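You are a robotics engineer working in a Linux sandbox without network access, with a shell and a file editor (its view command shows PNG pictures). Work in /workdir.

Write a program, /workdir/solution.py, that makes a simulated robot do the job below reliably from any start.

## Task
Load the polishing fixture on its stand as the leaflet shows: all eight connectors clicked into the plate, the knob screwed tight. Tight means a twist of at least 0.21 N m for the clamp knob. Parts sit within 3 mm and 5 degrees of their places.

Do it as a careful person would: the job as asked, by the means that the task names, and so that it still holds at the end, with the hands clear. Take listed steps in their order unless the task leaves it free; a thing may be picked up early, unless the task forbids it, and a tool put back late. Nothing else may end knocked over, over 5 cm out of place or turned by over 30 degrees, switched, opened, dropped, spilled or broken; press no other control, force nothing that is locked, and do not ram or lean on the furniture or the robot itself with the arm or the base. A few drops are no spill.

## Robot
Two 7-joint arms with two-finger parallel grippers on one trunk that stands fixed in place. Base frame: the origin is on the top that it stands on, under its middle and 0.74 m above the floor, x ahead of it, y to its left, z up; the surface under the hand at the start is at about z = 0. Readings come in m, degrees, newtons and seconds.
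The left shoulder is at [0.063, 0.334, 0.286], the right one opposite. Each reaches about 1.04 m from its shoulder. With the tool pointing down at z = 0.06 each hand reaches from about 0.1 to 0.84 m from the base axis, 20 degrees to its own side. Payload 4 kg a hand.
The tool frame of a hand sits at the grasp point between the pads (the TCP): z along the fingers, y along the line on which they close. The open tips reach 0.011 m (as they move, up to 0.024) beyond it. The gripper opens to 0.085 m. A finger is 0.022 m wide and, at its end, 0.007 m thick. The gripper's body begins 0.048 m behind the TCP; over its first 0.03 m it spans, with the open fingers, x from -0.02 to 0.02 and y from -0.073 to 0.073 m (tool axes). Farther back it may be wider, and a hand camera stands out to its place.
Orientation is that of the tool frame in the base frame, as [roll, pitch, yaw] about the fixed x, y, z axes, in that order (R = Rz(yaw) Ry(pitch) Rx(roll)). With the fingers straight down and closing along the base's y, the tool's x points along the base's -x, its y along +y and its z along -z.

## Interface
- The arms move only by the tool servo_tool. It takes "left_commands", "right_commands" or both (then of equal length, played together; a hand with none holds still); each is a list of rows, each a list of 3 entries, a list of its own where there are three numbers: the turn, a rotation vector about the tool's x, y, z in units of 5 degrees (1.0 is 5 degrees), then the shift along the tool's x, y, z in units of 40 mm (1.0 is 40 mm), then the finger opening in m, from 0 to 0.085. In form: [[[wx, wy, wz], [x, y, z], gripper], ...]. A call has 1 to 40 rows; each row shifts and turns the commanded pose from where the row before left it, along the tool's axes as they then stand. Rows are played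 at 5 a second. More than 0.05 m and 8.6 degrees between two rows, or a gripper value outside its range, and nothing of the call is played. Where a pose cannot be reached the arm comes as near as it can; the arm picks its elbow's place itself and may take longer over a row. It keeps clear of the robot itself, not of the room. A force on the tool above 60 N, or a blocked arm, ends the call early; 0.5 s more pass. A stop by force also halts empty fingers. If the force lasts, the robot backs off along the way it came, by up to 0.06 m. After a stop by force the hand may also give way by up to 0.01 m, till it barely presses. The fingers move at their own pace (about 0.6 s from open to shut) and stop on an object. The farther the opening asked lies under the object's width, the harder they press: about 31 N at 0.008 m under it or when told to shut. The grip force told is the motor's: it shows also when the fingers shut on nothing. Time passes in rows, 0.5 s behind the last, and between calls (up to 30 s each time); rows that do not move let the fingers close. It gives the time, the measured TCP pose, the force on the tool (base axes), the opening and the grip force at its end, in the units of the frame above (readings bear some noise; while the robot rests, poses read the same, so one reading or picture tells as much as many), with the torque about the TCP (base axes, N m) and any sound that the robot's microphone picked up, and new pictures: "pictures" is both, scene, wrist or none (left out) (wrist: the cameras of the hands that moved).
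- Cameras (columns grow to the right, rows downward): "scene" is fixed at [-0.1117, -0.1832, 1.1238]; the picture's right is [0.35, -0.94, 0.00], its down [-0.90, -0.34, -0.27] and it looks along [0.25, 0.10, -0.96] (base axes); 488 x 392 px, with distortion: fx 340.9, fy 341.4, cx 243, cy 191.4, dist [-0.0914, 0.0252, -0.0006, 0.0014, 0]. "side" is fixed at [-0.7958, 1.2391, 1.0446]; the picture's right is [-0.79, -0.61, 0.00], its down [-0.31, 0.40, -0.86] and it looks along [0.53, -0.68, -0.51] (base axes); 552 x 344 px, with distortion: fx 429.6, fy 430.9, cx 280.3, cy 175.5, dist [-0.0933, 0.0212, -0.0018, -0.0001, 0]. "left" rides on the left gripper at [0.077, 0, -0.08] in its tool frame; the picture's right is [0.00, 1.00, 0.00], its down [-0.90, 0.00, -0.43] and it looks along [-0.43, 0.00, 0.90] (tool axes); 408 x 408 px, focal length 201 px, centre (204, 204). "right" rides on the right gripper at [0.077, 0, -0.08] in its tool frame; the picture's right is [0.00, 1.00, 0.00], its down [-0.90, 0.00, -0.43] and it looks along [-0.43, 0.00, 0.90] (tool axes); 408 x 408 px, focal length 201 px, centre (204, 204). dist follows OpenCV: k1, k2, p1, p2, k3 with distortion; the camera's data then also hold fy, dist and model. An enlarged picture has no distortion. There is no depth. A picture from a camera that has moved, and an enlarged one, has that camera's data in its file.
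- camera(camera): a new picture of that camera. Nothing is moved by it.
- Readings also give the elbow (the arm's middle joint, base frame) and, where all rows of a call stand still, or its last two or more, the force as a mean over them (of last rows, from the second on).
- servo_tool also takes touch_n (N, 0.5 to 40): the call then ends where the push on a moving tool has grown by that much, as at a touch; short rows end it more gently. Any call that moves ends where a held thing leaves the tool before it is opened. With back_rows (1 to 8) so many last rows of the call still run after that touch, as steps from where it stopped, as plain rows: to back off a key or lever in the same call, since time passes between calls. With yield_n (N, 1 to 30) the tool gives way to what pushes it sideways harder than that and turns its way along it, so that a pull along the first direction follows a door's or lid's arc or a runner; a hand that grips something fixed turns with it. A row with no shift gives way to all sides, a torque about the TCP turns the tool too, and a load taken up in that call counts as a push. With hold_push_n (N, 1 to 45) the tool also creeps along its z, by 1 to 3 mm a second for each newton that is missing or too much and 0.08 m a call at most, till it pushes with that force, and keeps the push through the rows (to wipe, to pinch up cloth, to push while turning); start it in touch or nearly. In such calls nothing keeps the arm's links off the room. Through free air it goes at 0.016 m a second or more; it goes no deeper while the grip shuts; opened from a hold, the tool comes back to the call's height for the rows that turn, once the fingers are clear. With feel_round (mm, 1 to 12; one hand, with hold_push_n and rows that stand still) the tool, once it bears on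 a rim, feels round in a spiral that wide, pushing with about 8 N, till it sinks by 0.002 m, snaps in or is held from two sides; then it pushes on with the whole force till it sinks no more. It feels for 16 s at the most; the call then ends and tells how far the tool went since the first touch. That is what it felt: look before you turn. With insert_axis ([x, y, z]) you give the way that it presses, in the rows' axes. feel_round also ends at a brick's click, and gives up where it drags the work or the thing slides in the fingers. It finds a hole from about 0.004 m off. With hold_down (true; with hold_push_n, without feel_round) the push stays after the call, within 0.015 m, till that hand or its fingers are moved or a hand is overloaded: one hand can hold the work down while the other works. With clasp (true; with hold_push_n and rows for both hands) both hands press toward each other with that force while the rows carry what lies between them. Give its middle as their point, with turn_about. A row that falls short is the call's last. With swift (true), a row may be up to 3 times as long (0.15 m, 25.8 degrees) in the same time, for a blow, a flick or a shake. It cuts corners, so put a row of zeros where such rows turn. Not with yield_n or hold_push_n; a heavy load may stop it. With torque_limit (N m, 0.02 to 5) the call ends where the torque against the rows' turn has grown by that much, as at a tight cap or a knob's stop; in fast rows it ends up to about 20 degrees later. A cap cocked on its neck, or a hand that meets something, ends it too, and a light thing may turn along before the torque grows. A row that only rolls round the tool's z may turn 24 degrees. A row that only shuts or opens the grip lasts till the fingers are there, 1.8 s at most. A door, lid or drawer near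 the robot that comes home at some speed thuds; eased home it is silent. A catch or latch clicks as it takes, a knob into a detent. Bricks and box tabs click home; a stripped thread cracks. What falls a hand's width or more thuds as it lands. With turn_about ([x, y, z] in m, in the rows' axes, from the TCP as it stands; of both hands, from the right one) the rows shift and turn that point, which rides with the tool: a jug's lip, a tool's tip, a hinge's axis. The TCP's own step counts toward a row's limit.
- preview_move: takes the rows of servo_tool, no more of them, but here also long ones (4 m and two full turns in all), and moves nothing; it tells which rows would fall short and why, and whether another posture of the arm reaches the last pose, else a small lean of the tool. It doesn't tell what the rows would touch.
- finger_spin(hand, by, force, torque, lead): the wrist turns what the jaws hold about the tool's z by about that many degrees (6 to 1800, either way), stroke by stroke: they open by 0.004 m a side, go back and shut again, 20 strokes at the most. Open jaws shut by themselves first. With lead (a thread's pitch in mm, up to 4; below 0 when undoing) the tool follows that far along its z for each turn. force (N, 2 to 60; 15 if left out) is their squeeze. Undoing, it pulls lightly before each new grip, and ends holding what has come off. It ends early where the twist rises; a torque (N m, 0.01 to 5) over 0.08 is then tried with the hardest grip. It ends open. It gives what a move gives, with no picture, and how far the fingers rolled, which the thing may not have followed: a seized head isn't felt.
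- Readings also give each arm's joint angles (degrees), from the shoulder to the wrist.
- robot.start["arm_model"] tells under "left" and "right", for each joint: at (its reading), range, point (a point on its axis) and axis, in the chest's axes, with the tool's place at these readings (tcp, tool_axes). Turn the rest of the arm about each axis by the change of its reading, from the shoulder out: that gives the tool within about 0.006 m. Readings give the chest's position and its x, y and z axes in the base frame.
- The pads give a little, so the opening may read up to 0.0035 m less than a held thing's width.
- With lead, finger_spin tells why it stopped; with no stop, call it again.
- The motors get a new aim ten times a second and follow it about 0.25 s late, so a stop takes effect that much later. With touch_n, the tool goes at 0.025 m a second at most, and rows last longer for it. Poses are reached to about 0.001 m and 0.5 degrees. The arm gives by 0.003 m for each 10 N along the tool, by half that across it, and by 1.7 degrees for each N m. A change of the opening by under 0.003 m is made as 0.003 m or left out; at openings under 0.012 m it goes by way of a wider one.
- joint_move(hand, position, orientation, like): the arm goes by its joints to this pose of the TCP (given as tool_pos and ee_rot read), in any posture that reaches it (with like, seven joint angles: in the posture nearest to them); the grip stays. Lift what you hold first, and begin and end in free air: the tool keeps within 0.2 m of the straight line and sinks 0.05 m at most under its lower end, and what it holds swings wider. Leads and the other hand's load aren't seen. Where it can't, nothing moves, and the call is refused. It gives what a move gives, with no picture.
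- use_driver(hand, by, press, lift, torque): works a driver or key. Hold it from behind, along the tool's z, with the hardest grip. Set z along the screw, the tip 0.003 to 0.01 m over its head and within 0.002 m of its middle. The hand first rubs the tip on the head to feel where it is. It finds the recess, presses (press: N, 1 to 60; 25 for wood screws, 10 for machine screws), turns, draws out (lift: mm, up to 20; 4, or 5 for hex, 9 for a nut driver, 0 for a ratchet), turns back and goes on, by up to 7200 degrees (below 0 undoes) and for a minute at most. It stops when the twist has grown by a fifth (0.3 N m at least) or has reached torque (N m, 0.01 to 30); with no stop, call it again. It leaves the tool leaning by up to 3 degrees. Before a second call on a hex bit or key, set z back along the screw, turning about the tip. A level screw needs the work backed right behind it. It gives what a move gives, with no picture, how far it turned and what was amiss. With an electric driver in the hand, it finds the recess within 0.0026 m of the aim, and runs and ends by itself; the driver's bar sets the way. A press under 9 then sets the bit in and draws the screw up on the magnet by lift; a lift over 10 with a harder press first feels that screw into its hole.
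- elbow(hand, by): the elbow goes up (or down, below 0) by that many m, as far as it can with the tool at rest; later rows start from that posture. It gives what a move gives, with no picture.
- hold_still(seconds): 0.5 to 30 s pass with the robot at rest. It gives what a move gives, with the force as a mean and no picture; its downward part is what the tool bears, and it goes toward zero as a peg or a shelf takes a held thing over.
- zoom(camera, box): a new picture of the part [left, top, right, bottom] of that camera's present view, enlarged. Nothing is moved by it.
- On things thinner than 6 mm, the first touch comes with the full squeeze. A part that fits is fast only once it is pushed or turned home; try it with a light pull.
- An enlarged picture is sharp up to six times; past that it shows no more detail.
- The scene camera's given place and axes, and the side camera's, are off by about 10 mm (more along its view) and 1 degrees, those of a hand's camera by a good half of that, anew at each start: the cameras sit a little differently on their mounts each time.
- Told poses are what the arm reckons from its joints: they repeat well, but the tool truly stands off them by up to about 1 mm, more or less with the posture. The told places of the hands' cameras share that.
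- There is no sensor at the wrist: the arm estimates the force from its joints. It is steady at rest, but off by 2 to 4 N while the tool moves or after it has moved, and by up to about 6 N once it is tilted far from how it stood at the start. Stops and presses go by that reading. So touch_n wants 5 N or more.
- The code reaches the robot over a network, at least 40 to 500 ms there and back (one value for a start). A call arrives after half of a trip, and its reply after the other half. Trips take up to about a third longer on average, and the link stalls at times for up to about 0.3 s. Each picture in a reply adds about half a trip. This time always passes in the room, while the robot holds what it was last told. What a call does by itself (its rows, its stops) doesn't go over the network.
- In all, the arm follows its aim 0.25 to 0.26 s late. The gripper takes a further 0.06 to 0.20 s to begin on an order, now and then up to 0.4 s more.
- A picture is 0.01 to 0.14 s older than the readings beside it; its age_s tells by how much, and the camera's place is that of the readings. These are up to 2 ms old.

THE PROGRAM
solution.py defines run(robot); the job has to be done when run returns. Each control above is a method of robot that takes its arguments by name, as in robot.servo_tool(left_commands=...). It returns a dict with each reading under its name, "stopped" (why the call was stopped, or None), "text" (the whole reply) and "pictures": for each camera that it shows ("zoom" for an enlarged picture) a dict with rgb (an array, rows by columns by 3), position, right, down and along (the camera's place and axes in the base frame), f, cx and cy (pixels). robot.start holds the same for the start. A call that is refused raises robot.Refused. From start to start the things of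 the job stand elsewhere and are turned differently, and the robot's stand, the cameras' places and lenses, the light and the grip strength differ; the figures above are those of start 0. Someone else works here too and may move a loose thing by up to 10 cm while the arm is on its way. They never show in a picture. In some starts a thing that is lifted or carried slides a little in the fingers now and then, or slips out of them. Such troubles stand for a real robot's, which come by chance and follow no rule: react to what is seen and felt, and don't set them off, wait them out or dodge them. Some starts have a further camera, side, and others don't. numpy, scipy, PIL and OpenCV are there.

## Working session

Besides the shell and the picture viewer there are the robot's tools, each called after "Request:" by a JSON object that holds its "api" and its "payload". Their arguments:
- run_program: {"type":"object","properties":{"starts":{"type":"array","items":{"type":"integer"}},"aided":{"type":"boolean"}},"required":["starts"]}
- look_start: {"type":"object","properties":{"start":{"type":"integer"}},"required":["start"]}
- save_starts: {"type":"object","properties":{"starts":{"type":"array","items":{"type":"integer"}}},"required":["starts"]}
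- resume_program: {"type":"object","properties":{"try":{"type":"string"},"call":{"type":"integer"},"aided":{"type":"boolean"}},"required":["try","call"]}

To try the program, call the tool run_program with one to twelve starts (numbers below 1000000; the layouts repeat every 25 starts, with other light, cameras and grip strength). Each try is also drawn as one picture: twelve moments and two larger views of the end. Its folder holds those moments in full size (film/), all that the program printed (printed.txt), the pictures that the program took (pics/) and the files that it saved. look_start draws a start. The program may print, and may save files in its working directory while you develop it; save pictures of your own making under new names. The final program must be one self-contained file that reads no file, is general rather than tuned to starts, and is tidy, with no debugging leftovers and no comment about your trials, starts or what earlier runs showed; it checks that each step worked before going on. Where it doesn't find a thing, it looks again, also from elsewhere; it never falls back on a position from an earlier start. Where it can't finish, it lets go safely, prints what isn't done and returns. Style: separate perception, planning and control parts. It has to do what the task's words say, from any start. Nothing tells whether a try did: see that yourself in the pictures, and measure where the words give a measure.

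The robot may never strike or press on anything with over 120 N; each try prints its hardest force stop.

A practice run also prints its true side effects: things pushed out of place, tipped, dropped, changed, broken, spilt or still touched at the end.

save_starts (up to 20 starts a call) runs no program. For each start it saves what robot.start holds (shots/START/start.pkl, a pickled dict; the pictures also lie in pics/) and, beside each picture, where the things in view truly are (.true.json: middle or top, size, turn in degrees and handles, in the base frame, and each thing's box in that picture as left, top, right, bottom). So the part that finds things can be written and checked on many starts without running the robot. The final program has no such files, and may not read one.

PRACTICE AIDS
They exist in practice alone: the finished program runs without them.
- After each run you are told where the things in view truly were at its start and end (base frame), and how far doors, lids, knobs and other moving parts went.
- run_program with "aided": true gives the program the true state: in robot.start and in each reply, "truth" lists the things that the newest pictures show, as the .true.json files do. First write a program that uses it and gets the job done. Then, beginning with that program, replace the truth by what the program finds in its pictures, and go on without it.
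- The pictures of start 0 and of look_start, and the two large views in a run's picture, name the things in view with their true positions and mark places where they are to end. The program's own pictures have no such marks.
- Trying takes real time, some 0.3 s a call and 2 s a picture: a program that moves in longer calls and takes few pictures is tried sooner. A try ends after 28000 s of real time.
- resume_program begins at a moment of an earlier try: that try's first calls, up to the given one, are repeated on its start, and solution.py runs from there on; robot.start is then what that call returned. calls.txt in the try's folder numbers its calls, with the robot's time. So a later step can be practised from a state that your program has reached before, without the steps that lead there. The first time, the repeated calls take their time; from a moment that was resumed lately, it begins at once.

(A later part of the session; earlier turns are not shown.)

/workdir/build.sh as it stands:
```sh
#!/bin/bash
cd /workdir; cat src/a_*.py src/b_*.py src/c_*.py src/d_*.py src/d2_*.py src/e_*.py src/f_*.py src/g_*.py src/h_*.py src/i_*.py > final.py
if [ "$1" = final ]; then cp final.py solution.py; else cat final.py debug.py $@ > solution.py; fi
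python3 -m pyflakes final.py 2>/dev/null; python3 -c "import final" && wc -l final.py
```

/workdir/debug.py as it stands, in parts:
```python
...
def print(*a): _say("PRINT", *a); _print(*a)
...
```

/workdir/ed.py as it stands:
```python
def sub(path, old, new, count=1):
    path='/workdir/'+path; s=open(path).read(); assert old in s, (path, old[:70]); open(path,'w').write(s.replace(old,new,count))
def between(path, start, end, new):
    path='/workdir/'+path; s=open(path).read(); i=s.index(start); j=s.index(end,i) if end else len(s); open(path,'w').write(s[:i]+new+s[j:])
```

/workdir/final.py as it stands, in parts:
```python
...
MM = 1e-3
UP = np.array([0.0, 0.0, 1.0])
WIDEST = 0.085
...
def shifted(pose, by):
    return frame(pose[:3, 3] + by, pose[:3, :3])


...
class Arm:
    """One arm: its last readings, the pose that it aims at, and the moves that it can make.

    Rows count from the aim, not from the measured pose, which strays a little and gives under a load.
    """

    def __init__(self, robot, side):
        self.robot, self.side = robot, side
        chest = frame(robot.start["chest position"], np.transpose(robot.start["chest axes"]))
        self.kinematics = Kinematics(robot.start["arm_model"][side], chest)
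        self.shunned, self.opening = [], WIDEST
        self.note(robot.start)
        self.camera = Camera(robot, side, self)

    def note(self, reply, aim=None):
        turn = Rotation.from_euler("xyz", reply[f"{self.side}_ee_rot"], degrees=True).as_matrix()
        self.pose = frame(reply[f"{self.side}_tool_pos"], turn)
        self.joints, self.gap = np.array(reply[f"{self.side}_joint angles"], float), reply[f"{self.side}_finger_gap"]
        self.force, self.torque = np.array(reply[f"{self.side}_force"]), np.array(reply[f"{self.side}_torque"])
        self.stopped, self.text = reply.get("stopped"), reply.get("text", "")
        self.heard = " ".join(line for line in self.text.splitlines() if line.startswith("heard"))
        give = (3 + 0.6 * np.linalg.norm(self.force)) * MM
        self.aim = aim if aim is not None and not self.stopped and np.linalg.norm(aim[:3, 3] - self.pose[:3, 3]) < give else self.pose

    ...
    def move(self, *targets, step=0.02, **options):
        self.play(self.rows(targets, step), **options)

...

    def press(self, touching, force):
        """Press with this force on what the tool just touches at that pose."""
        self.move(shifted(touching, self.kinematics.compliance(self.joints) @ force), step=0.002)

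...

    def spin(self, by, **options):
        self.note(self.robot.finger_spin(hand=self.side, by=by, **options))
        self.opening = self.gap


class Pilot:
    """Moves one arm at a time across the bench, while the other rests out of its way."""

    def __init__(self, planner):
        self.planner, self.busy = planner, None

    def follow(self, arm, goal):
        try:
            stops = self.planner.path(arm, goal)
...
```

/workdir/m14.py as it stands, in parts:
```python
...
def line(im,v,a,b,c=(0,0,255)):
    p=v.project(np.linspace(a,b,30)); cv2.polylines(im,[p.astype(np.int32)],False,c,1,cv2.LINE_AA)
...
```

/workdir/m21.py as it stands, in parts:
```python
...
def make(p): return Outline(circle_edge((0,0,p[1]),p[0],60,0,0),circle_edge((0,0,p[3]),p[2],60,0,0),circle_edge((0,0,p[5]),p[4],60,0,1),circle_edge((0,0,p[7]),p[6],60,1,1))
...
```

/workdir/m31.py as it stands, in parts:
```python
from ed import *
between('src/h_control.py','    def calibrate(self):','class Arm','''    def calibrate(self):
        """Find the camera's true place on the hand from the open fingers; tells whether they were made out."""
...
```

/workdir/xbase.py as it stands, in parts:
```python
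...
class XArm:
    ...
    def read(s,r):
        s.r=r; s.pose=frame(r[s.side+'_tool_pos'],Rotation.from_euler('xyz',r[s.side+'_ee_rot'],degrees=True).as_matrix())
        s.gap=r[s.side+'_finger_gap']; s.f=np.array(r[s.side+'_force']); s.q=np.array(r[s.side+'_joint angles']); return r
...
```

Request:
{"api": "run_program", "payload": {"starts": [25,26,28,31,34,36], "aided": true}}

```text
start 25: the program ran to its end; ended at 33 s after 30 calls; force stops 0; side effects: wp guide is still touched; picture: runs/026_start25/film.png
truly, at the start (base frame, m): polishing plate middle [0.221, 0.239, 0.047], turned 32.0 degrees; boot guide middle [0.197, 0.452, 0.015], turned -12.0 degrees; large ring weight middle [0.296, -0.411, 0.007], turned -36.0 degrees; small ring weight middle [0.011, -0.189, 0.007], turned -132.0 degrees; cured connector middle [0.213, -0.131, 0.036], turned -86.0 degrees; cured connector middle [0.216, -0.173, 0.036], turned -86.0 degrees; cured connector middle [0.219, -0.215, 0.036], turned -86.0 degrees; cured connector middle [0.221, -0.257, 0.036], turned -86.0 degrees; cured connector middle [0.341, -0.121, 0.036], turned -112.0 degrees; cured connector middle [0.326, -0.16, 0.036], turned -112.0 degrees; cured connector middle [0.31, -0.199, 0.036], turned -112.0 degrees; cured connector middle [0.295, -0.238, 0.036], turned -112.0 degrees; clamp knob middle [0.121, -0.059, 0.009], turned -91.0 degrees; leaflet middle [0.509, -0.003, 0.133], turned -93.0 degrees; far connector holder middle [0.318, -0.179, 0.009], turned -112.0 degrees; near connector holder middle [0.217, -0.194, 0.009], turned -86.0 degrees
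truly, at the end (base frame, m): polishing plate middle [0.221, 0.239, 0.047], turned 32.0 degrees; boot guide middle [0.196, 0.452, 0.015], turned -12.0 degrees; large ring weight middle [0.296, -0.411, 0.007], turned -36.0 degrees; small ring weight middle [0.011, -0.189, 0.007], turned -132.0 degrees; cured connector middle [0.219, -0.215, 0.036], turned -86.0 degrees; cured connector middle [0.221, -0.257, 0.036], turned -86.0 degrees; clamp knob middle [0.121, -0.059, 0.009], turned -91.0 degrees
Traceback (most recent call last):
  File "solution.py", line 2083, in run
    try: _run(_Robot(robot))
         ~~~~^^^^^^^^^^^^^^^
  File "solution.py", line 2110, in _run
    try: drop(*combos[k])
         ~~~~^^^^^^^^^^^^
  File "solution.py", line 2102, in drop
    H.pick(t.arm,t.pick); arm=t.arm; H.check_grip(arm); job.pilot.travel(arm,t.place.joints); H.check_grip(arm)
    ~~~~~~^^^^^^^^^^^^^^
  File "solution.py", line 2050, in g
    r = f(*a, **k)
  File "solution.py", line 1771, in pick
    arm.rise_to(above[2, 3])
    ^^^^^^^^^^^
AttributeError: 'Arm' object has no attribute 'rise_to'

end {'calls': 30, 't': 32.6, 'pics': 23}

start 26: the program ran to its end; ended at 34 s after 31 calls; force stops 0; side effects: wp guide is still touched; picture: runs/026_start26/film.png
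truly, at the start (base frame, m): polishing plate middle [0.119, 0.171, 0.047], turned 111.0 degrees; boot guide middle [0.324, 0.43, 0.015], turned 37.0 degrees; large ring weight middle [0.483, -0.337, 0.007], turned -121.0 degrees; small ring weight middle [0.315, -0.25, 0.007], turned 28.0 degrees; cured connector middle [0.103, -0.172, 0.036], turned -80.0 degrees; cured connector middle [0.24, -0.183, 0.036], turned -110.0 degrees; cured connector middle [0.225, -0.222, 0.036], turned -110.0 degrees; cured connector middle [0.21, -0.262, 0.036], turned -110.0 degrees; cured connector middle [0.196, -0.301, 0.036], turned -110.0 degrees; clamp knob middle [0.349, 0.291, 0.009], turned -122.0 degrees; leaflet middle [0.475, 0.031, 0.133], turned -92.0 degrees; far connector holder middle [0.218, -0.242, 0.009], turned -110.0 degrees
truly, at the end (base frame, m): polishing plate middle [0.119, 0.171, 0.047], turned 111.0 degrees; boot guide middle [0.323, 0.43, 0.015], turned 37.0 degrees; large ring weight middle [0.483, -0.337, 0.007], turned -121.0 degrees; small ring weight middle [0.315, -0.25, 0.007], turned 28.0 degrees; cured connector middle [0.103, -0.172, 0.036], turned -80.0 degrees; cured connector middle [0.24, -0.183, 0.036], turned -110.0 degrees; clamp knob middle [0.349, 0.291, 0.009], turned -122.0 degrees; leaflet middle [0.475, 0.031, 0.133], turned -92.0 degrees
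Traceback (most recent call last):
  File "solution.py", line 2083, in run
    try: _run(_Robot(robot))
         ~~~~^^^^^^^^^^^^^^^
  File "solution.py", line 2110, in _run
    try: drop(*combos[k])
         ~~~~^^^^^^^^^^^^
  File "solution.py", line 2102, in drop
    H.pick(t.arm,t.pick); arm=t.arm; H.check_grip(arm); job.pilot.travel(arm,t.place.joints); H.check_grip(arm)
    ~~~~~~^^^^^^^^^^^^^^
  File "solution.py", line 2050, in g
    r = f(*a, **k)
  File "solution.py", line 1771, in pick
    arm.rise_to(above[2, 3])
    ^^^^^^^^^^^
AttributeError: 'Arm' object has no attribute 'rise_to'

end {'calls': 31, 't': 33.6, 'pics': 24}

start 28: the program ran to its end; ended at 32 s after 28 calls; force stops 0; side effects: none; picture: runs/026_start28/film.png
truly, at the start (base frame, m): polishing plate middle [0.213, 0.188, 0.047], turned 156.0 degrees; boot guide middle [0.264, 0.451, 0.015], turned 110.0 degrees; large ring weight middle [0.281, -0.431, 0.007], turned 53.0 degrees; small ring weight middle [0.486, -0.26, 0.007], turned -78.0 degrees; cured connector middle [0.161, -0.05, 0.036], turned -86.0 degrees; cured connector middle [0.164, -0.092, 0.036], turned -86.0 degrees; cured connector middle [0.167, -0.134, 0.036], turned -86.0 degrees; cured connector middle [0.17, -0.176, 0.036], turned -86.0 degrees; cured connector middle [0.323, -0.126, 0.036], turned -88.0 degrees; cured connector middle [0.325, -0.168, 0.036], turned -88.0 degrees; cured connector middle [0.326, -0.21, 0.036], turned -88.0 degrees; cured connector middle [0.328, -0.252, 0.036], turned -88.0 degrees; clamp knob middle [0.339, 0.158, 0.009], turned -15.0 degrees; leaflet middle [0.492, 0.058, 0.133], turned -88.0 degrees; far connector holder middle [0.326, -0.189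, 0.009], turned -88.0 degrees; near connector holder middle [0.166, -0.113, 0.009], turned -86.0 degrees
truly, at the end (base frame, m): polishing plate middle [0.213, 0.188, 0.047], turned 156.0 degrees; boot guide middle [0.273, 0.518, 0.015], turned 110.0 degrees; large ring weight middle [0.281, -0.431, 0.007], turned 53.0 degrees; small ring weight middle [0.486, -0.26, 0.007], turned -78.0 degrees; cured connector middle [0.161, -0.05, 0.036], turned -86.0 degrees; cured connector middle [0.164, -0.092, 0.036], turned -86.0 degrees; cured connector middle [0.167, -0.134, 0.036], turned -86.0 degrees; cured connector middle [0.17, -0.176, 0.036], turned -86.0 degrees; cured connector middle [0.323, -0.126, 0.036], turned -88.0 degrees; cured connector middle [0.325, -0.168, 0.036], turned -88.0 degrees; cured connector middle [0.326, -0.21, 0.036], turned -88.0 degrees; cured connector middle [0.328, -0.252, 0.036], turned -88.0 degrees; clamp knob middle [0.339, 0.158, 0.009], turned -15.0 degrees; leaflet middle [0.492, 0.058, 0.133], turned -88.0 degrees
Traceback (most recent call last):
  File "solution.py", line 1766, in pick
    raise Setback(f"the fingers didn't close on the {part.kind.name}")
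<run_path>.Setback: the fingers didn't close on the boot guide

During handling of the above exception, another exception occurred:

Traceback (most recent call last):
  File "solution.py", line 2083, in run
    try: _run(_Robot(robot))
         ~~~~^^^^^^^^^^^^^^^
  File "solution.py", line 2110, in _run
    try: drop(*combos[k])
         ~~~~^^^^^^^^^^^^
  File "solution.py", line 2102, in drop
    H.pick(t.arm,t.pick); arm=t.arm; H.check_grip(arm); job.pilot.travel(arm,t.place.joints); H.check_grip(arm)
    ~~~~~~^^^^^^^^^^^^^^
  File "solution.py", line 2050, in g
    r = f(*a, **k)
  File "solution.py", line 1771, in pick
    arm.rise_to(above[2, 3])
    ^^^^^^^^^^^
AttributeError: 'Arm' object has no attribute 'rise_to'

end {'calls': 28, 't': 32.4, 'pics': 20}

start 31: the program ran to its end; ended at 31 s after 34 calls; force stops 0; side effects: wp guide is still touched; picture: runs/026_start31/film.png
truly, at the start (base frame, m): polishing plate middle [0.13, 0.156, 0.047], turned 132.0 degrees; boot guide middle [0.246, 0.357, 0.015], turned -15.0 degrees; large ring weight middle [0.208, -0.377, 0.007], turned -161.0 degrees; small ring weight middle [0.363, -0.374, 0.007], turned -147.0 degrees; cured connector middle [0.161, -0.044, 0.036], turned -88.0 degrees; cured connector middle [0.163, -0.086, 0.036], turned -88.0 degrees; cured connector middle [0.164, -0.128, 0.036], turned -88.0 degrees; cured connector middle [0.165, -0.17, 0.036], turned -88.0 degrees; cured connector middle [0.232, -0.13, 0.036], turned -84.0 degrees; cured connector middle [0.237, -0.172, 0.036], turned -84.0 degrees; cured connector middle [0.241, -0.214, 0.036], turned -84.0 degrees; cured connector middle [0.246, -0.255, 0.036], turned -84.0 degrees; clamp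 knob middle [0.361, 0.319, 0.009], turned 71.0 degrees; leaflet middle [0.501, -0.012, 0.133], turned -79.0 degrees; far connector holder middle [0.239, -0.193, 0.009], turned -84.0 degrees; near connector holder middle [0.163, -0.107, 0.009], turned -88.0 degrees
truly, at the end (base frame, m): polishing plate middle [0.13, 0.156, 0.047], turned 132.0 degrees; boot guide middle [0.246, 0.357, 0.015], turned -15.0 degrees; large ring weight middle [0.208, -0.377, 0.007], turned -161.0 degrees; small ring weight middle [0.363, -0.374, 0.007], turned -147.0 degrees; cured connector middle [0.232, -0.13, 0.036], turned -84.0 degrees; clamp knob middle [0.361, 0.319, 0.009], turned 71.0 degrees; leaflet middle [0.501, -0.012, 0.133], turned -79.0 degrees
Traceback (most recent call last):
  File "solution.py", line 2083, in run
    try: _run(_Robot(robot))
         ~~~~^^^^^^^^^^^^^^^
  File "solution.py", line 2110, in _run
    try: drop(*combos[k])
         ~~~~^^^^^^^^^^^^
  File "solution.py", line 2102, in drop
    H.pick(t.arm,t.pick); arm=t.arm; H.check_grip(arm); job.pilot.travel(arm,t.place.joints); H.check_grip(arm)
    ~~~~~~^^^^^^^^^^^^^^
  File "solution.py", line 2050, in g
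    r = f(*a, **k)
  File "solution.py", line 1771, in pick
    arm.rise_to(above[2, 3])
    ^^^^^^^^^^^
AttributeError: 'Arm' object has no attribute 'rise_to'

end {'calls': 34, 't': 31.2, 'pics': 27}

start 34: the program ran to its end; ended at 79 s after 63 calls; force stops 0; side effects: none; picture: runs/026_start34/film.png
truly, at the start (base frame, m): polishing plate middle [0.134, 0.16, 0.047], turned 169.0 degrees; boot guide middle [0.2, 0.346, 0.015], turned -107.0 degrees; large ring weight middle [0.293, -0.432, 0.007], turned 73.0 degrees; small ring weight middle [0.39, -0.367, 0.007], turned 52.0 degrees; cured connector middle [0.213, -0.15, 0.036], turned -117.0 degrees; cured connector middle [0.194, -0.188, 0.036], turned -117.0 degrees; cured connector middle [0.176, -0.225, 0.036], turned -117.0 degrees; cured connector middle [0.157, -0.263, 0.036], turned -117.0 degrees; cured connector middle [0.33, -0.122, 0.036], turned -81.0 degrees; cured connector middle [0.337, -0.164, 0.036], turned -81.0 degrees; cured connector middle [0.343, -0.205, 0.036], turned -81.0 degrees; cured connector middle [0.35, -0.246, 0.036], turned -81.0 degrees; clamp knob middle [0.474, 0.192, 0.009], turned -5.0 degrees; leaflet middle [0.491, -0.064, 0.133], turned -89.0 degrees; far connector holder middle [0.34, -0.184, 0.009], turned -81.0 degrees; leaflet middle [0.876, -0.08, 0.133], turned 90.0 degrees
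truly, at the end (base frame, m): polishing plate middle [0.134, 0.16, 0.047], turned 169.0 degrees; boot guide middle [0.259, 0.315, 0.015], turned -104.0 degrees; large ring weight middle [0.293, -0.432, 0.007], turned 73.0 degrees; small ring weight middle [0.39, -0.367, 0.007], turned 52.0 degrees; cured connector middle [0.213, -0.15, 0.036], turned -117.0 degrees; cured connector middle [0.194, -0.188, 0.036], turned -117.0 degrees; cured connector middle [0.176, -0.225, 0.036], turned -117.0 degrees; cured connector middle [0.157, -0.263, 0.036], turned -117.0 degrees; cured connector middle [0.33, -0.122, 0.036], turned -81.0 degrees; cured connector middle [0.337, -0.164, 0.036], turned -81.0 degrees; cured connector middle [0.343, -0.205, 0.036], turned -81.0 degrees; cured connector middle [0.35, -0.246, 0.036], turned -81.0 degrees; clamp knob middle [0.474, 0.192, 0.009], turned -5.0 degrees
Traceback (most recent call last):
  File "solution.py", line 1766, in pick
    raise Setback(f"the fingers didn't close on the {part.kind.name}")
<run_path>.Setback: the fingers didn't close on the boot guide

During handling of the above exception, another exception occurred:

Traceback (most recent call last):
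  File "solution.py", line 2083, in run
    try: _run(_Robot(robot))
         ~~~~^^^^^^^^^^^^^^^
  File "solution.py", line 2110, in _run
    try: drop(*combos[k])
         ~~~~^^^^^^^^^^^^
  File "solution.py", line 2102, in drop
    H.pick(t.arm,t.pick); arm=t.arm; H.check_grip(arm); job.pilot.travel(arm,t.place.joints); H.check_grip(arm)
    ~~~~~~^^^^^^^^^^^^^^
  File "solution.py", line 2050, in g
    r = f(*a, **k)
  File "solution.py", line 1771, in pick
    arm.rise_to(above[2, 3])
    ^^^^^^^^^^^
AttributeError: 'Arm' object has no attribute 'rise_to'

end {'calls': 63, 't': 79.2, 'pics': 52}

start 36: the program ran to its end; ended at 26 s after 27 calls; force stops 0; side effects: wp plate is still touched; picture: runs/026_start36/film.png
truly, at the start (base frame, m): polishing plate middle [0.183, 0.195, 0.047], turned 92.0 degrees; boot guide middle [0.231, 0.401, 0.015], turned 153.0 degrees; large ring weight middle [0.302, -0.396, 0.007], turned -81.0 degrees; small ring weight middle [0.047, -0.129, 0.007], turned -53.0 degrees; cured connector middle [0.212, -0.124, 0.036], turned -85.0 degrees; cured connector middle [0.215, -0.166, 0.036], turned -85.0 degrees; cured connector middle [0.218, -0.208, 0.036], turned -85.0 degrees; cured connector middle [0.222, -0.25, 0.036], turned -85.0 degrees; cured connector middle [0.312, -0.121, 0.036], turned -69.0 degrees; cured connector middle [0.327, -0.16, 0.036], turned -69.0 degrees; cured connector middle [0.343, -0.2, 0.036], turned -69.0 degrees; cured connector middle [0.358, -0.239, 0.036], turned -69.0 degrees; clamp knob middle [0.366, 0.227, 0.009], turned -37.0 degrees; leaflet middle [0.523, -0.08, 0.133], turned -89.0 degrees; far connector holder middle [0.335, -0.18, 0.009],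 turned -69.0 degrees; near connector holder middle [0.217, -0.187, 0.009], turned -85.0 degrees
truly, at the end (base frame, m): polishing plate middle [0.183, 0.195, 0.047], turned 92.0 degrees; boot guide middle [0.231, 0.401, 0.015], turned 153.0 degrees; large ring weight middle [0.302, -0.396, 0.007], turned -81.0 degrees; small ring weight middle [0.047, -0.129, 0.007], turned -53.0 degrees; cured connector middle [0.212, -0.124, 0.036], turned -85.0 degrees; cured connector middle [0.215, -0.166, 0.036], turned -85.0 degrees; cured connector middle [0.218, -0.208, 0.036], turned -85.0 degrees; cured connector middle [0.222, -0.25, 0.036], turned -85.0 degrees; cured connector middle [0.312, -0.121, 0.036], turned -69.0 degrees; cured connector middle [0.327, -0.16, 0.036], turned -69.0 degrees; cured connector middle [0.343, -0.2, 0.036], turned -69.0 degrees; cured connector middle [0.358, -0.239, 0.036], turned -69.0 degrees; clamp knob middle [0.366, 0.227, 0.009], turned -37.0 degrees; near connector holder middle [0.217, -0.187, 0.009], turned -85.0 degrees; far connector holder middle [0.335, -0.18, 0.009], turned -69.0 degrees; leaflet middle [0.523, -0.08, 0.133], turned -89.0 degrees
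Traceback (most recent call last):
  File "solution.py", line 2083, in run
    try: _run(_Robot(robot))
         ~~~~^^^^^^^^^^^^^^^
  File "solution.py", line 2110, in _run
    try: drop(*combos[k])
         ~~~~^^^^^^^^^^^^
  File "solution.py", line 2102, in drop
    H.pick(t.arm,t.pick); arm=t.arm; H.check_grip(arm); job.pilot.travel(arm,t.place.joints); H.check_grip(arm)
    ~~~~~~^^^^^^^^^^^^^^
  File "solution.py", line 2050, in g
    r = f(*a, **k)
  File "solution.py", line 1771, in pick
    arm.rise_to(above[2, 3])
    ^^^^^^^^^^^
AttributeError: 'Arm' object has no attribute 'rise_to'

end {'calls': 27, 't': 25.7, 'pics': 21}
```

```bash
cd /workdir && cat > t.py <<'E'
from ed import *
H='src/h_control.py'
sub(H,'''        self.shunned, self.opening = [], WIDEST
''','''        self.shunned, self.opening, self.heard = [], WIDEST, ""
''')
sub(H,'''        self.force, self.torque = np.array(reply[f"{self.side}_force"]), np.array(reply[f"{self.side}_torque"])
        self.stopped, self.text = reply.get("stopped"), reply.get("text", "")
        self.heard = " ".join(line for line in self.text.splitlines() if line.startswith("heard"))
        give = (3 + 0.6 * np.linalg.norm(self.force)) * MM
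''','''        self.stopped = reply.get("stopped")
        self.heard += "".join(line for line in reply.get("text", "").splitlines() if line.startswith("heard"))
        give = (3 + 0.6 * np.linalg.norm(reply[f"{self.side}_force"])) * MM
''')
sub(H,'''    """One arm: its last readings, the pose that it aims at, and the moves that it can make.
''','''    """One arm: its last readings, the sounds heard so far, the pose that it aims at, and the moves that it can make.
''')
sub(H,'''    def press(self, touching, force):''','''    def rise_to(self, height):
        if self.aim[2, 3] < height:
            self.move(shifted(self.aim, (height - self.aim[2, 3]) * UP))

    def press(self, touching, force):''')
between(H,'    def spin(self','class Pilot','''    def spin(self, by, **options):
        """Turn what is between the fingers, which end open; gives how far they rolled."""
        reply = self.robot.finger_spin(hand=self.side, by=by, **options)
        self.note(reply)
        self.opening = self.gap
        return reply["fingers rolled"]


''')
E
python3 t.py; ./build.sh exp.py; grep -n "\.force\|\.torque\|\.text\|lift_clear" final.py; python3 -m pyflakes final.py; python3 -m pylint --version 2>&1 | head -1; tail -12 runs/026_start28/debug.txt | cut -c1-170 | head -9;  grep -A12 "PICK boot" runs/026_start34/debug.txt | cut -c1-170 | head -12; grep -c joint runs/026_start34/debug.txt; grep "fit#.*stand\|fit#.*holder\|drift" runs/026_start34/debug.txt | cut -c1-150
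```

```text
2024 final.py
python3.13: No module named pylint
    try: drop(*combos[k])
         ~~~~^^^^^^^^^^^^
  File "solution.py", line 2102, in drop
    H.pick(t.arm,t.pick); arm=t.arm; H.check_grip(arm); job.pilot.travel(arm,t.place.joints); H.check_grip(arm)
    ~~~~~~^^^^^^^^^^^^^^
  File "solution.py", line 2050, in g
    r = f(*a, **k)
  File "solution.py", line 1771, in pick
    arm.rise_to(above[2, 3])
[54 t62] PICK boot guide right y15 t0 c4 [200.16 347.16   0.56]
[55 t68]   joint r  [199.7 347.3 177.1] F[-1.6  0.6 -0.7] g85.1 dq3 q[ 78.  64.  -3.  23.   2.  93. -36.]   
[57 t68]   fit#51 boot guide [200.06 346.18   0.68] d[-0.1  -0.99  0.68] y28.3 s0.99/1.00
[59 t72]   servo r  [200.  345.3  93.6] F[-1.7 -1.6 -1.5] g44.4   
[60 t72]   fit#52 boot guide [200.19 345.99   0.15] d[ 0.12 -0.18  0.15] y28.2 s0.98/0.90
[61 t76]   servo r {'touch_n': 9} [200.3 345.8  32.7] F[-0.4  0.3 -1.9] g44.4   
[62 t78]   servo r  [200.3 345.8  32.6] F[-0.3  0.3 -2.1] g0.0   
[63 t79]   servo r  [200.3 345.9  32.6] F[-0.4  0.3 -2.1] g44.4   
[63 t79] PRINT Traceback (most recent call last):
  File "solution.py", line 1766, in pick
    raise Setback(f"the fingers didn't close on the {part.kind.name}")
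<run_path>.Setback: the fingers didn't close on the boot guide
7
[8 t0]   fit#8 stand [ 450.83 -196.15    0.11] d[-1.67  1.35  0.11] y90.9 s0.26/1.00
[9 t0]   fit#9 connector holder [ 340.21 -184.25   -0.26] d[ 0.21  0.75 -0.26] y99.2 s0.83/1.00
[10 t0]   fit#10 connector holder [ 484.14 -251.84    0.04] d[1.64 3.16 0.04] y1.1 s0.20/1.00
[14 t0] drift 0.76
[16 t0]   fit#16 stand [257.9    7.72   0.22] d[0.4  0.22 0.22] y89.2 s0.44/1.00
[17 t0]   fit#17 stand [  68.17 -364.04   -0.05] d[ 0.67  3.46 -0.05] y97.2 s0.04/1.00
[18 t0]   fit#18 stand [449.06  69.91  -0.  ] d[-0.94 -2.59 -0.  ] y90.7 s0.19/1.00
[19 t0]   fit#19 connector holder [ 184.9  -201.75    0.02] d[-0.1  -1.75  0.02] y62.9 s0.41/1.00
[20 t0]   fit#20 connector holder [520.15 627.29   0.03] d[0.15 2.29 0.03] y-0.8 s0.11/1.00
[21 t0]   fit#21 connector holder [375.92 629.19   0.03] d[0.92 1.69 0.03] y-0.7 s0.18/1.00
[30 t40] drift 0.74
[32 t40]   fit#29 stand [257.55   7.17   0.12] d[ 0.05 -0.33  0.12] y88.5 s0.41/1.00
[33 t40]   fit#30 stand [  62.63 -368.33   -0.01] d[ 0.13 -0.83 -0.01] y102.6 s0.04/1.00
[34 t40]   fit#31 stand [449.16  69.57  -0.04] d[-0.84 -2.93 -0.04] y90.5 s0.20/1.00
[35 t40]   fit#32 connector holder [ 184.7  -202.02   -0.01] d[-0.3  -2.02 -0.01] y62.9 s0.41/1.00
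[36 t40]   fit#33 connector holder [528.3  628.39   0.06] d[0.8  3.39 0.06] y-0.8 s0.11/1.00
[45 t54]   fit#41 stand [253.58   0.63  -1.05] d[-1.42  0.63 -1.05] y90.0 s0.82/1.00
[46 t54]   fit#42 connector holder [ 184.37 -206.25    0.14] d[-0.63 -1.25  0.14] y63.5 s0.87/1.00
[48 t54] drift 0.77
python3.13: No module named pyflakes
```

```bash
cd /workdir && cat > lint.py <<'E'
import ast,builtins,sys,re,symtable
src=open(sys.argv[1] if len(sys.argv)>1 else 'final.py').read(); tree=ast.parse(src)
top=symtable.symtable(src,'f','exec'); G={s.get_name() for s in top.get_symbols() if s.is_assigned() or s.is_imported() or s.is_namespace()}
used=set()
def walk(t):
    for s in t.get_symbols():
        n=s.get_name()
        if s.is_referenced() and (s.is_global() or t is top):
            used.add(n)
            if n not in G and not hasattr(builtins,n): print('undefined',n,t.get_name())
        if t is not top and t.get_type()=='function' and s.is_local() and not s.is_referenced() and n not in('_','self') and not n.startswith('.'):
            if not any(n in [x.get_name() for x in c.get_symbols()] for c in allch(t)): print('unused local',n,t.get_name())
    for c in t.get_children(): walk(c)
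def allch(t):
    for c in t.get_children(): yield c; yield from allch(c)
walk(top)
print('unused globals',sorted(G-used-{'run'}))
defined=set(); loads={}
for n in ast.walk(tree):
    if isinstance(n,ast.ClassDef):
        for b in n.body:
            if isinstance(b,ast.FunctionDef): defined.add(b.name)
            if isinstance(b,ast.AnnAssign): defined.add(b.target.id)
    if isinstance(n,ast.Attribute):
        if isinstance(n.ctx,ast.Store): defined.add(n.attr)
        elif not(isinstance(n.value,ast.Name) and n.value.id in('np','cv2','itertools','copy','ndimage','Rotation')): loads[n.attr]=n.lineno
import numpy as np
from scipy.spatial.transform import Rotation
known=set().union(*[dir(x) for x in(np.ndarray,np.linalg,np.random,np.random.Generator,np.minimum,list,str,dict,set,Rotation,type)])|set('start Refused zoom camera servo_tool preview_move joint_move finger_spin'.split())
print('unknown attrs',{a:l for a,l in loads.items() if a not in defined|known}); print('unused attrs',sorted(a for a in defined-set(loads) if not a.startswith('__')))
print('long lines',[i+1 for i,l in enumerate(src.split('\n')) if len(l)>140])
E
sed -i 's/python3 -m pyflakes final.py 2>\/dev\/null;/python3 lint.py;/' build.sh; ./build.sh exp.py
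```

```text
unused local radius ring_points
unused local height ring_points
unused local at misses
unused local distance pedestal_edge
unused local length guesses
unused local shifts best_yaws
unused local best best_yaws
unused local windows fit_on_table
unused local spread fit_on_table
unused local outline fit_on_table
unused local tolerance fit_askew
unused local stats mat_corners
unused local cover connector_outline
unused local middle connector_support
unused local side fit_held_connector
unused local kind all
unused local carrier on
unused local corner sheet_balls
unused local height disc_balls
unused local tall links_room
unused local drawn_back approaches
unused local tilts grasps
unused local extra pair_up
unused local part cheapest
unused local seat cheapest
unused local without obstacles
unused local arm picks
unused local grasps picks
unused local arm places
unused local grasps places
unused local part places
unused local there by_way_of_table
unused local onward by_way_of_table
unused local grasps next_transfer
unused local part next_transfer
unused local point viewpoint
unused local heights viewpoint
unused local seeker is_free
unused local centre scan_closely
unused local holder survey
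unused local joined open_ends
unused local guide leaflet_steps
unused local side sockets
unused globals []
unknown attrs {}
unused attrs []
long lines [357, 561, 647, 913, 917, 919, 924, 959, 1292, 1492]
2024 final.py
```

Request:
{"api": "run_program", "payload": {"starts": [25,26,28,31,36], "aided": true}}

```text
start 25: the program ran to its end; ended at 298 s after 218 calls; force stops 0; side effects: none; picture: runs/027_start25/film.png
truly, at the start (base frame, m): polishing plate middle [0.221, 0.239, 0.047], turned 32.0 degrees; boot guide middle [0.197, 0.452, 0.015], turned -12.0 degrees; large ring weight middle [0.296, -0.411, 0.007], turned -36.0 degrees; small ring weight middle [0.011, -0.189, 0.007], turned -132.0 degrees; cured connector middle [0.213, -0.131, 0.036], turned -86.0 degrees; cured connector middle [0.216, -0.173, 0.036], turned -86.0 degrees; cured connector middle [0.219, -0.215, 0.036], turned -86.0 degrees; cured connector middle [0.221, -0.257, 0.036], turned -86.0 degrees; cured connector middle [0.341, -0.121, 0.036], turned -112.0 degrees; cured connector middle [0.326, -0.16, 0.036], turned -112.0 degrees; cured connector middle [0.31, -0.199, 0.036], turned -112.0 degrees; cured connector middle [0.295, -0.238, 0.036], turned -112.0 degrees; clamp knob middle [0.121, -0.059, 0.009], turned -91.0 degrees; leaflet middle [0.509, -0.003, 0.133], turned -93.0 degrees; far connector holder middle [0.318, -0.179, 0.009], turned -112.0 degrees; near connector holder middle [0.217, -0.194, 0.009], turned -86.0 degrees
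truly, at the end (base frame, m): polishing plate middle [0.223, 0.238, 0.047], turned 32.0 degrees; boot guide middle [0.198, 0.452, 0.015], turned -12.0 degrees; large ring weight middle [0.296, -0.411, 0.007], turned -36.0 degrees; small ring weight middle [0.012, -0.189, 0.007], turned -73.0 degrees; cured connector middle [0.213, -0.131, 0.036], turned -86.0 degrees; cured connector middle [0.219, -0.215, 0.036], turned -86.0 degrees; cured connector middle [0.221, -0.257, 0.036], turned -86.0 degrees; cured connector middle [0.31, -0.199, 0.036], turned -112.0 degrees; cured connector middle [0.295, -0.238, 0.036], turned -112.0 degrees; clamp knob middle [0.122, -0.056, 0.009], turned -91.0 degrees
Setback: the small ring weight has slid in the fingers.
Setback: the small ring weight has slid in the fingers.
end {'calls': 218, 't': 298.4, 'pics': 79}

start 26: the program ran to its end; ended at 326 s after 242 calls; force stops 0; side effects: none; picture: runs/027_start26/film.png
truly, at the start (base frame, m): polishing plate middle [0.119, 0.171, 0.047], turned 111.0 degrees; boot guide middle [0.324, 0.43, 0.015], turned 37.0 degrees; large ring weight middle [0.483, -0.337, 0.007], turned -121.0 degrees; small ring weight middle [0.315, -0.25, 0.007], turned 28.0 degrees; cured connector middle [0.103, -0.172, 0.036], turned -80.0 degrees; cured connector middle [0.24, -0.183, 0.036], turned -110.0 degrees; cured connector middle [0.225, -0.222, 0.036], turned -110.0 degrees; cured connector middle [0.21, -0.262, 0.036], turned -110.0 degrees; cured connector middle [0.196, -0.301, 0.036], turned -110.0 degrees; clamp knob middle [0.349, 0.291, 0.009], turned -122.0 degrees; leaflet middle [0.475, 0.031, 0.133], turned -92.0 degrees; far connector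 holder middle [0.218, -0.242, 0.009], turned -110.0 degrees
truly, at the end (base frame, m): polishing plate middle [0.119, 0.171, 0.047], turned 111.0 degrees; boot guide middle [0.325, 0.429, 0.015], turned -8.0 degrees; large ring weight middle [0.483, -0.337, 0.007], turned -121.0 degrees; small ring weight middle [0.317, -0.251, 0.007], turned 31.0 degrees; cured connector middle [0.081, -0.048, 0.036], turned -80.0 degrees; cured connector middle [0.088, -0.089, 0.036], turned -80.0 degrees; cured connector middle [0.095, -0.13, 0.036], turned -80.0 degrees; cured connector middle [0.103, -0.172, 0.036], turned -80.0 degrees; cured connector middle [0.24, -0.183, 0.036], turned -110.0 degrees; cured connector middle [0.225, -0.222, 0.036], turned -110.0 degrees; cured connector middle [0.21, -0.262, 0.036], turned -110.0 degrees; cured connector middle [0.196, -0.301, 0.036], turned -110.0 degrees; clamp knob middle [0.349, 0.291, 0.009], turned -122.0 degrees
Setback: the boot guide slipped out.
Setback: the boot guide slipped out.
Setback: the small ring weight slipped out.
end {'calls': 242, 't': 326.0, 'pics': 94}

start 28: the program ran to its end; ended at 59 s after 42 calls; force stops 0; side effects: none; picture: runs/027_start28/film.png
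truly, at the start (base frame, m): polishing plate middle [0.213, 0.188, 0.047], turned 156.0 degrees; boot guide middle [0.264, 0.451, 0.015], turned 110.0 degrees; large ring weight middle [0.281, -0.431, 0.007], turned 53.0 degrees; small ring weight middle [0.486, -0.26, 0.007], turned -78.0 degrees; cured connector middle [0.161, -0.05, 0.036], turned -86.0 degrees; cured connector middle [0.164, -0.092, 0.036], turned -86.0 degrees; cured connector middle [0.167, -0.134, 0.036], turned -86.0 degrees; cured connector middle [0.17, -0.176, 0.036], turned -86.0 degrees; cured connector middle [0.323, -0.126, 0.036], turned -88.0 degrees; cured connector middle [0.325, -0.168, 0.036], turned -88.0 degrees; cured connector middle [0.326, -0.21, 0.036], turned -88.0 degrees; cured connector middle [0.328, -0.252, 0.036], turned -88.0 degrees; clamp knob middle [0.339, 0.158, 0.009], turned -15.0 degrees; leaflet middle [0.492, 0.058, 0.133], turned -88.0 degrees; far connector holder middle [0.326, -0.189, 0.009], turned -88.0 degrees; near connector holder middle [0.166, -0.113, 0.009], turned -86.0 degrees
truly, at the end (base frame, m): polishing plate middle [0.213, 0.188, 0.047], turned 156.0 degrees; boot guide middle [0.554, -0.422, 0.015], turned 0.0 degrees; large ring weight middle [0.281, -0.431, 0.007], turned 53.0 degrees; small ring weight middle [0.486, -0.26, 0.007], turned -78.0 degrees; cured connector middle [0.161, -0.05, 0.036], turned -86.0 degrees; cured connector middle [0.164, -0.092, 0.036], turned -86.0 degrees; cured connector middle [0.167, -0.134, 0.036], turned -86.0 degrees; cured connector middle [0.17, -0.176, 0.036], turned -86.0 degrees; cured connector middle [0.323, -0.126, 0.036], turned -88.0 degrees; cured connector middle [0.325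, -0.168, 0.036], turned -88.0 degrees; cured connector middle [0.326, -0.21, 0.036], turned -88.0 degrees; cured connector middle [0.328, -0.252, 0.036], turned -88.0 degrees; clamp knob middle [0.339, 0.158, 0.009], turned -15.0 degrees
EXP boot guide a joint move was refused: it found no way there; nothing moved
end {'calls': 42, 't': 59.4, 'pics': 23}

start 31: the program ran to its end; ended at 36 s after 36 calls; force stops 0; side effects: none; picture: runs/027_start31/film.png
truly, at the start (base frame, m): polishing plate middle [0.13, 0.156, 0.047], turned 132.0 degrees; boot guide middle [0.246, 0.357, 0.015], turned -15.0 degrees; large ring weight middle [0.208, -0.377, 0.007], turned -161.0 degrees; small ring weight middle [0.363, -0.374, 0.007], turned -147.0 degrees; cured connector middle [0.161, -0.044, 0.036], turned -88.0 degrees; cured connector middle [0.163, -0.086, 0.036], turned -88.0 degrees; cured connector middle [0.164, -0.128, 0.036], turned -88.0 degrees; cured connector middle [0.165, -0.17, 0.036], turned -88.0 degrees; cured connector middle [0.232, -0.13, 0.036], turned -84.0 degrees; cured connector middle [0.237, -0.172, 0.036], turned -84.0 degrees; cured connector middle [0.241, -0.214, 0.036], turned -84.0 degrees; cured connector middle [0.246, -0.255, 0.036], turned -84.0 degrees; clamp knob middle [0.361, 0.319, 0.009], turned 71.0 degrees; leaflet middle [0.501, -0.012, 0.133], turned -79.0 degrees; far connector holder middle [0.239, -0.193, 0.009], turned -84.0 degrees; near connector holder middle [0.163, -0.107, 0.009], turned -88.0 degrees
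truly, at the end (base frame, m): polishing plate middle [0.13, 0.156, 0.047], turned 132.0 degrees; boot guide middle [0.183, 0.373, 0.015], turned -16.0 degrees; large ring weight middle [0.208, -0.377, 0.007], turned -161.0 degrees; small ring weight middle [0.363, -0.374, 0.007], turned -147.0 degrees; cured connector middle [0.232, -0.13, 0.036], turned -84.0 degrees; clamp knob middle [0.361, 0.319, 0.009], turned 71.0 degrees
EXP boot guide the boot guide isn't seen in its place
end {'calls': 36, 't': 35.8, 'pics': 27}

start 36: the program ran to its end; ended at 278 s after 190 calls; force stops 0; side effects: none; picture: runs/027_start36/film.png
truly, at the start (base frame, m): polishing plate middle [0.183, 0.195, 0.047], turned 92.0 degrees; boot guide middle [0.231, 0.401, 0.015], turned 153.0 degrees; large ring weight middle [0.302, -0.396, 0.007], turned -81.0 degrees; small ring weight middle [0.047, -0.129, 0.007], turned -53.0 degrees; cured connector middle [0.212, -0.124, 0.036], turned -85.0 degrees; cured connector middle [0.215, -0.166, 0.036], turned -85.0 degrees; cured connector middle [0.218, -0.208, 0.036], turned -85.0 degrees; cured connector middle [0.222, -0.25, 0.036], turned -85.0 degrees; cured connector middle [0.312, -0.121, 0.036], turned -69.0 degrees; cured connector middle [0.327, -0.16, 0.036], turned -69.0 degrees; cured connector middle [0.343, -0.2, 0.036], turned -69.0 degrees; cured connector middle [0.358, -0.239, 0.036], turned -69.0 degrees; clamp knob middle [0.366, 0.227, 0.009], turned -37.0 degrees; leaflet middle [0.523, -0.08, 0.133], turned -89.0 degrees; far connector holder middle [0.335, -0.18, 0.009], turned -69.0 degrees; near connector holder middle [0.217, -0.187, 0.009], turned -85.0 degrees
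truly, at the end (base frame, m): polishing plate middle [0.183, 0.195, 0.047], turned 92.0 degrees; boot guide middle [0.233, 0.401, 0.015], turned -26.0 degrees; large ring weight middle [0.302, -0.396, 0.007], turned -81.0 degrees; small ring weight middle [0.051, -0.128, 0.007], turned -6.0 degrees; cured connector middle [0.212, -0.124, 0.036], turned -85.0 degrees; cured connector middle [0.215, -0.166, 0.036], turned -85.0 degrees; cured connector middle [0.218, -0.208, 0.036], turned -85.0 degrees; cured connector middle [0.222, -0.25, 0.036], turned -85.0 degrees; cured connector middle [0.312, -0.121, 0.036], turned -69.0 degrees; cured connector middle [0.327, -0.16, 0.036], turned -69.0 degrees; cured connector middle [0.343, -0.2, 0.036], turned -69.0 degrees; cured connector middle [0.358, -0.239, 0.036], turned -69.0 degrees; clamp knob middle [0.364, 0.224, 0.009], turned -35.0 degrees
end {'calls': 190, 't': 278.4, 'pics': 68}
```

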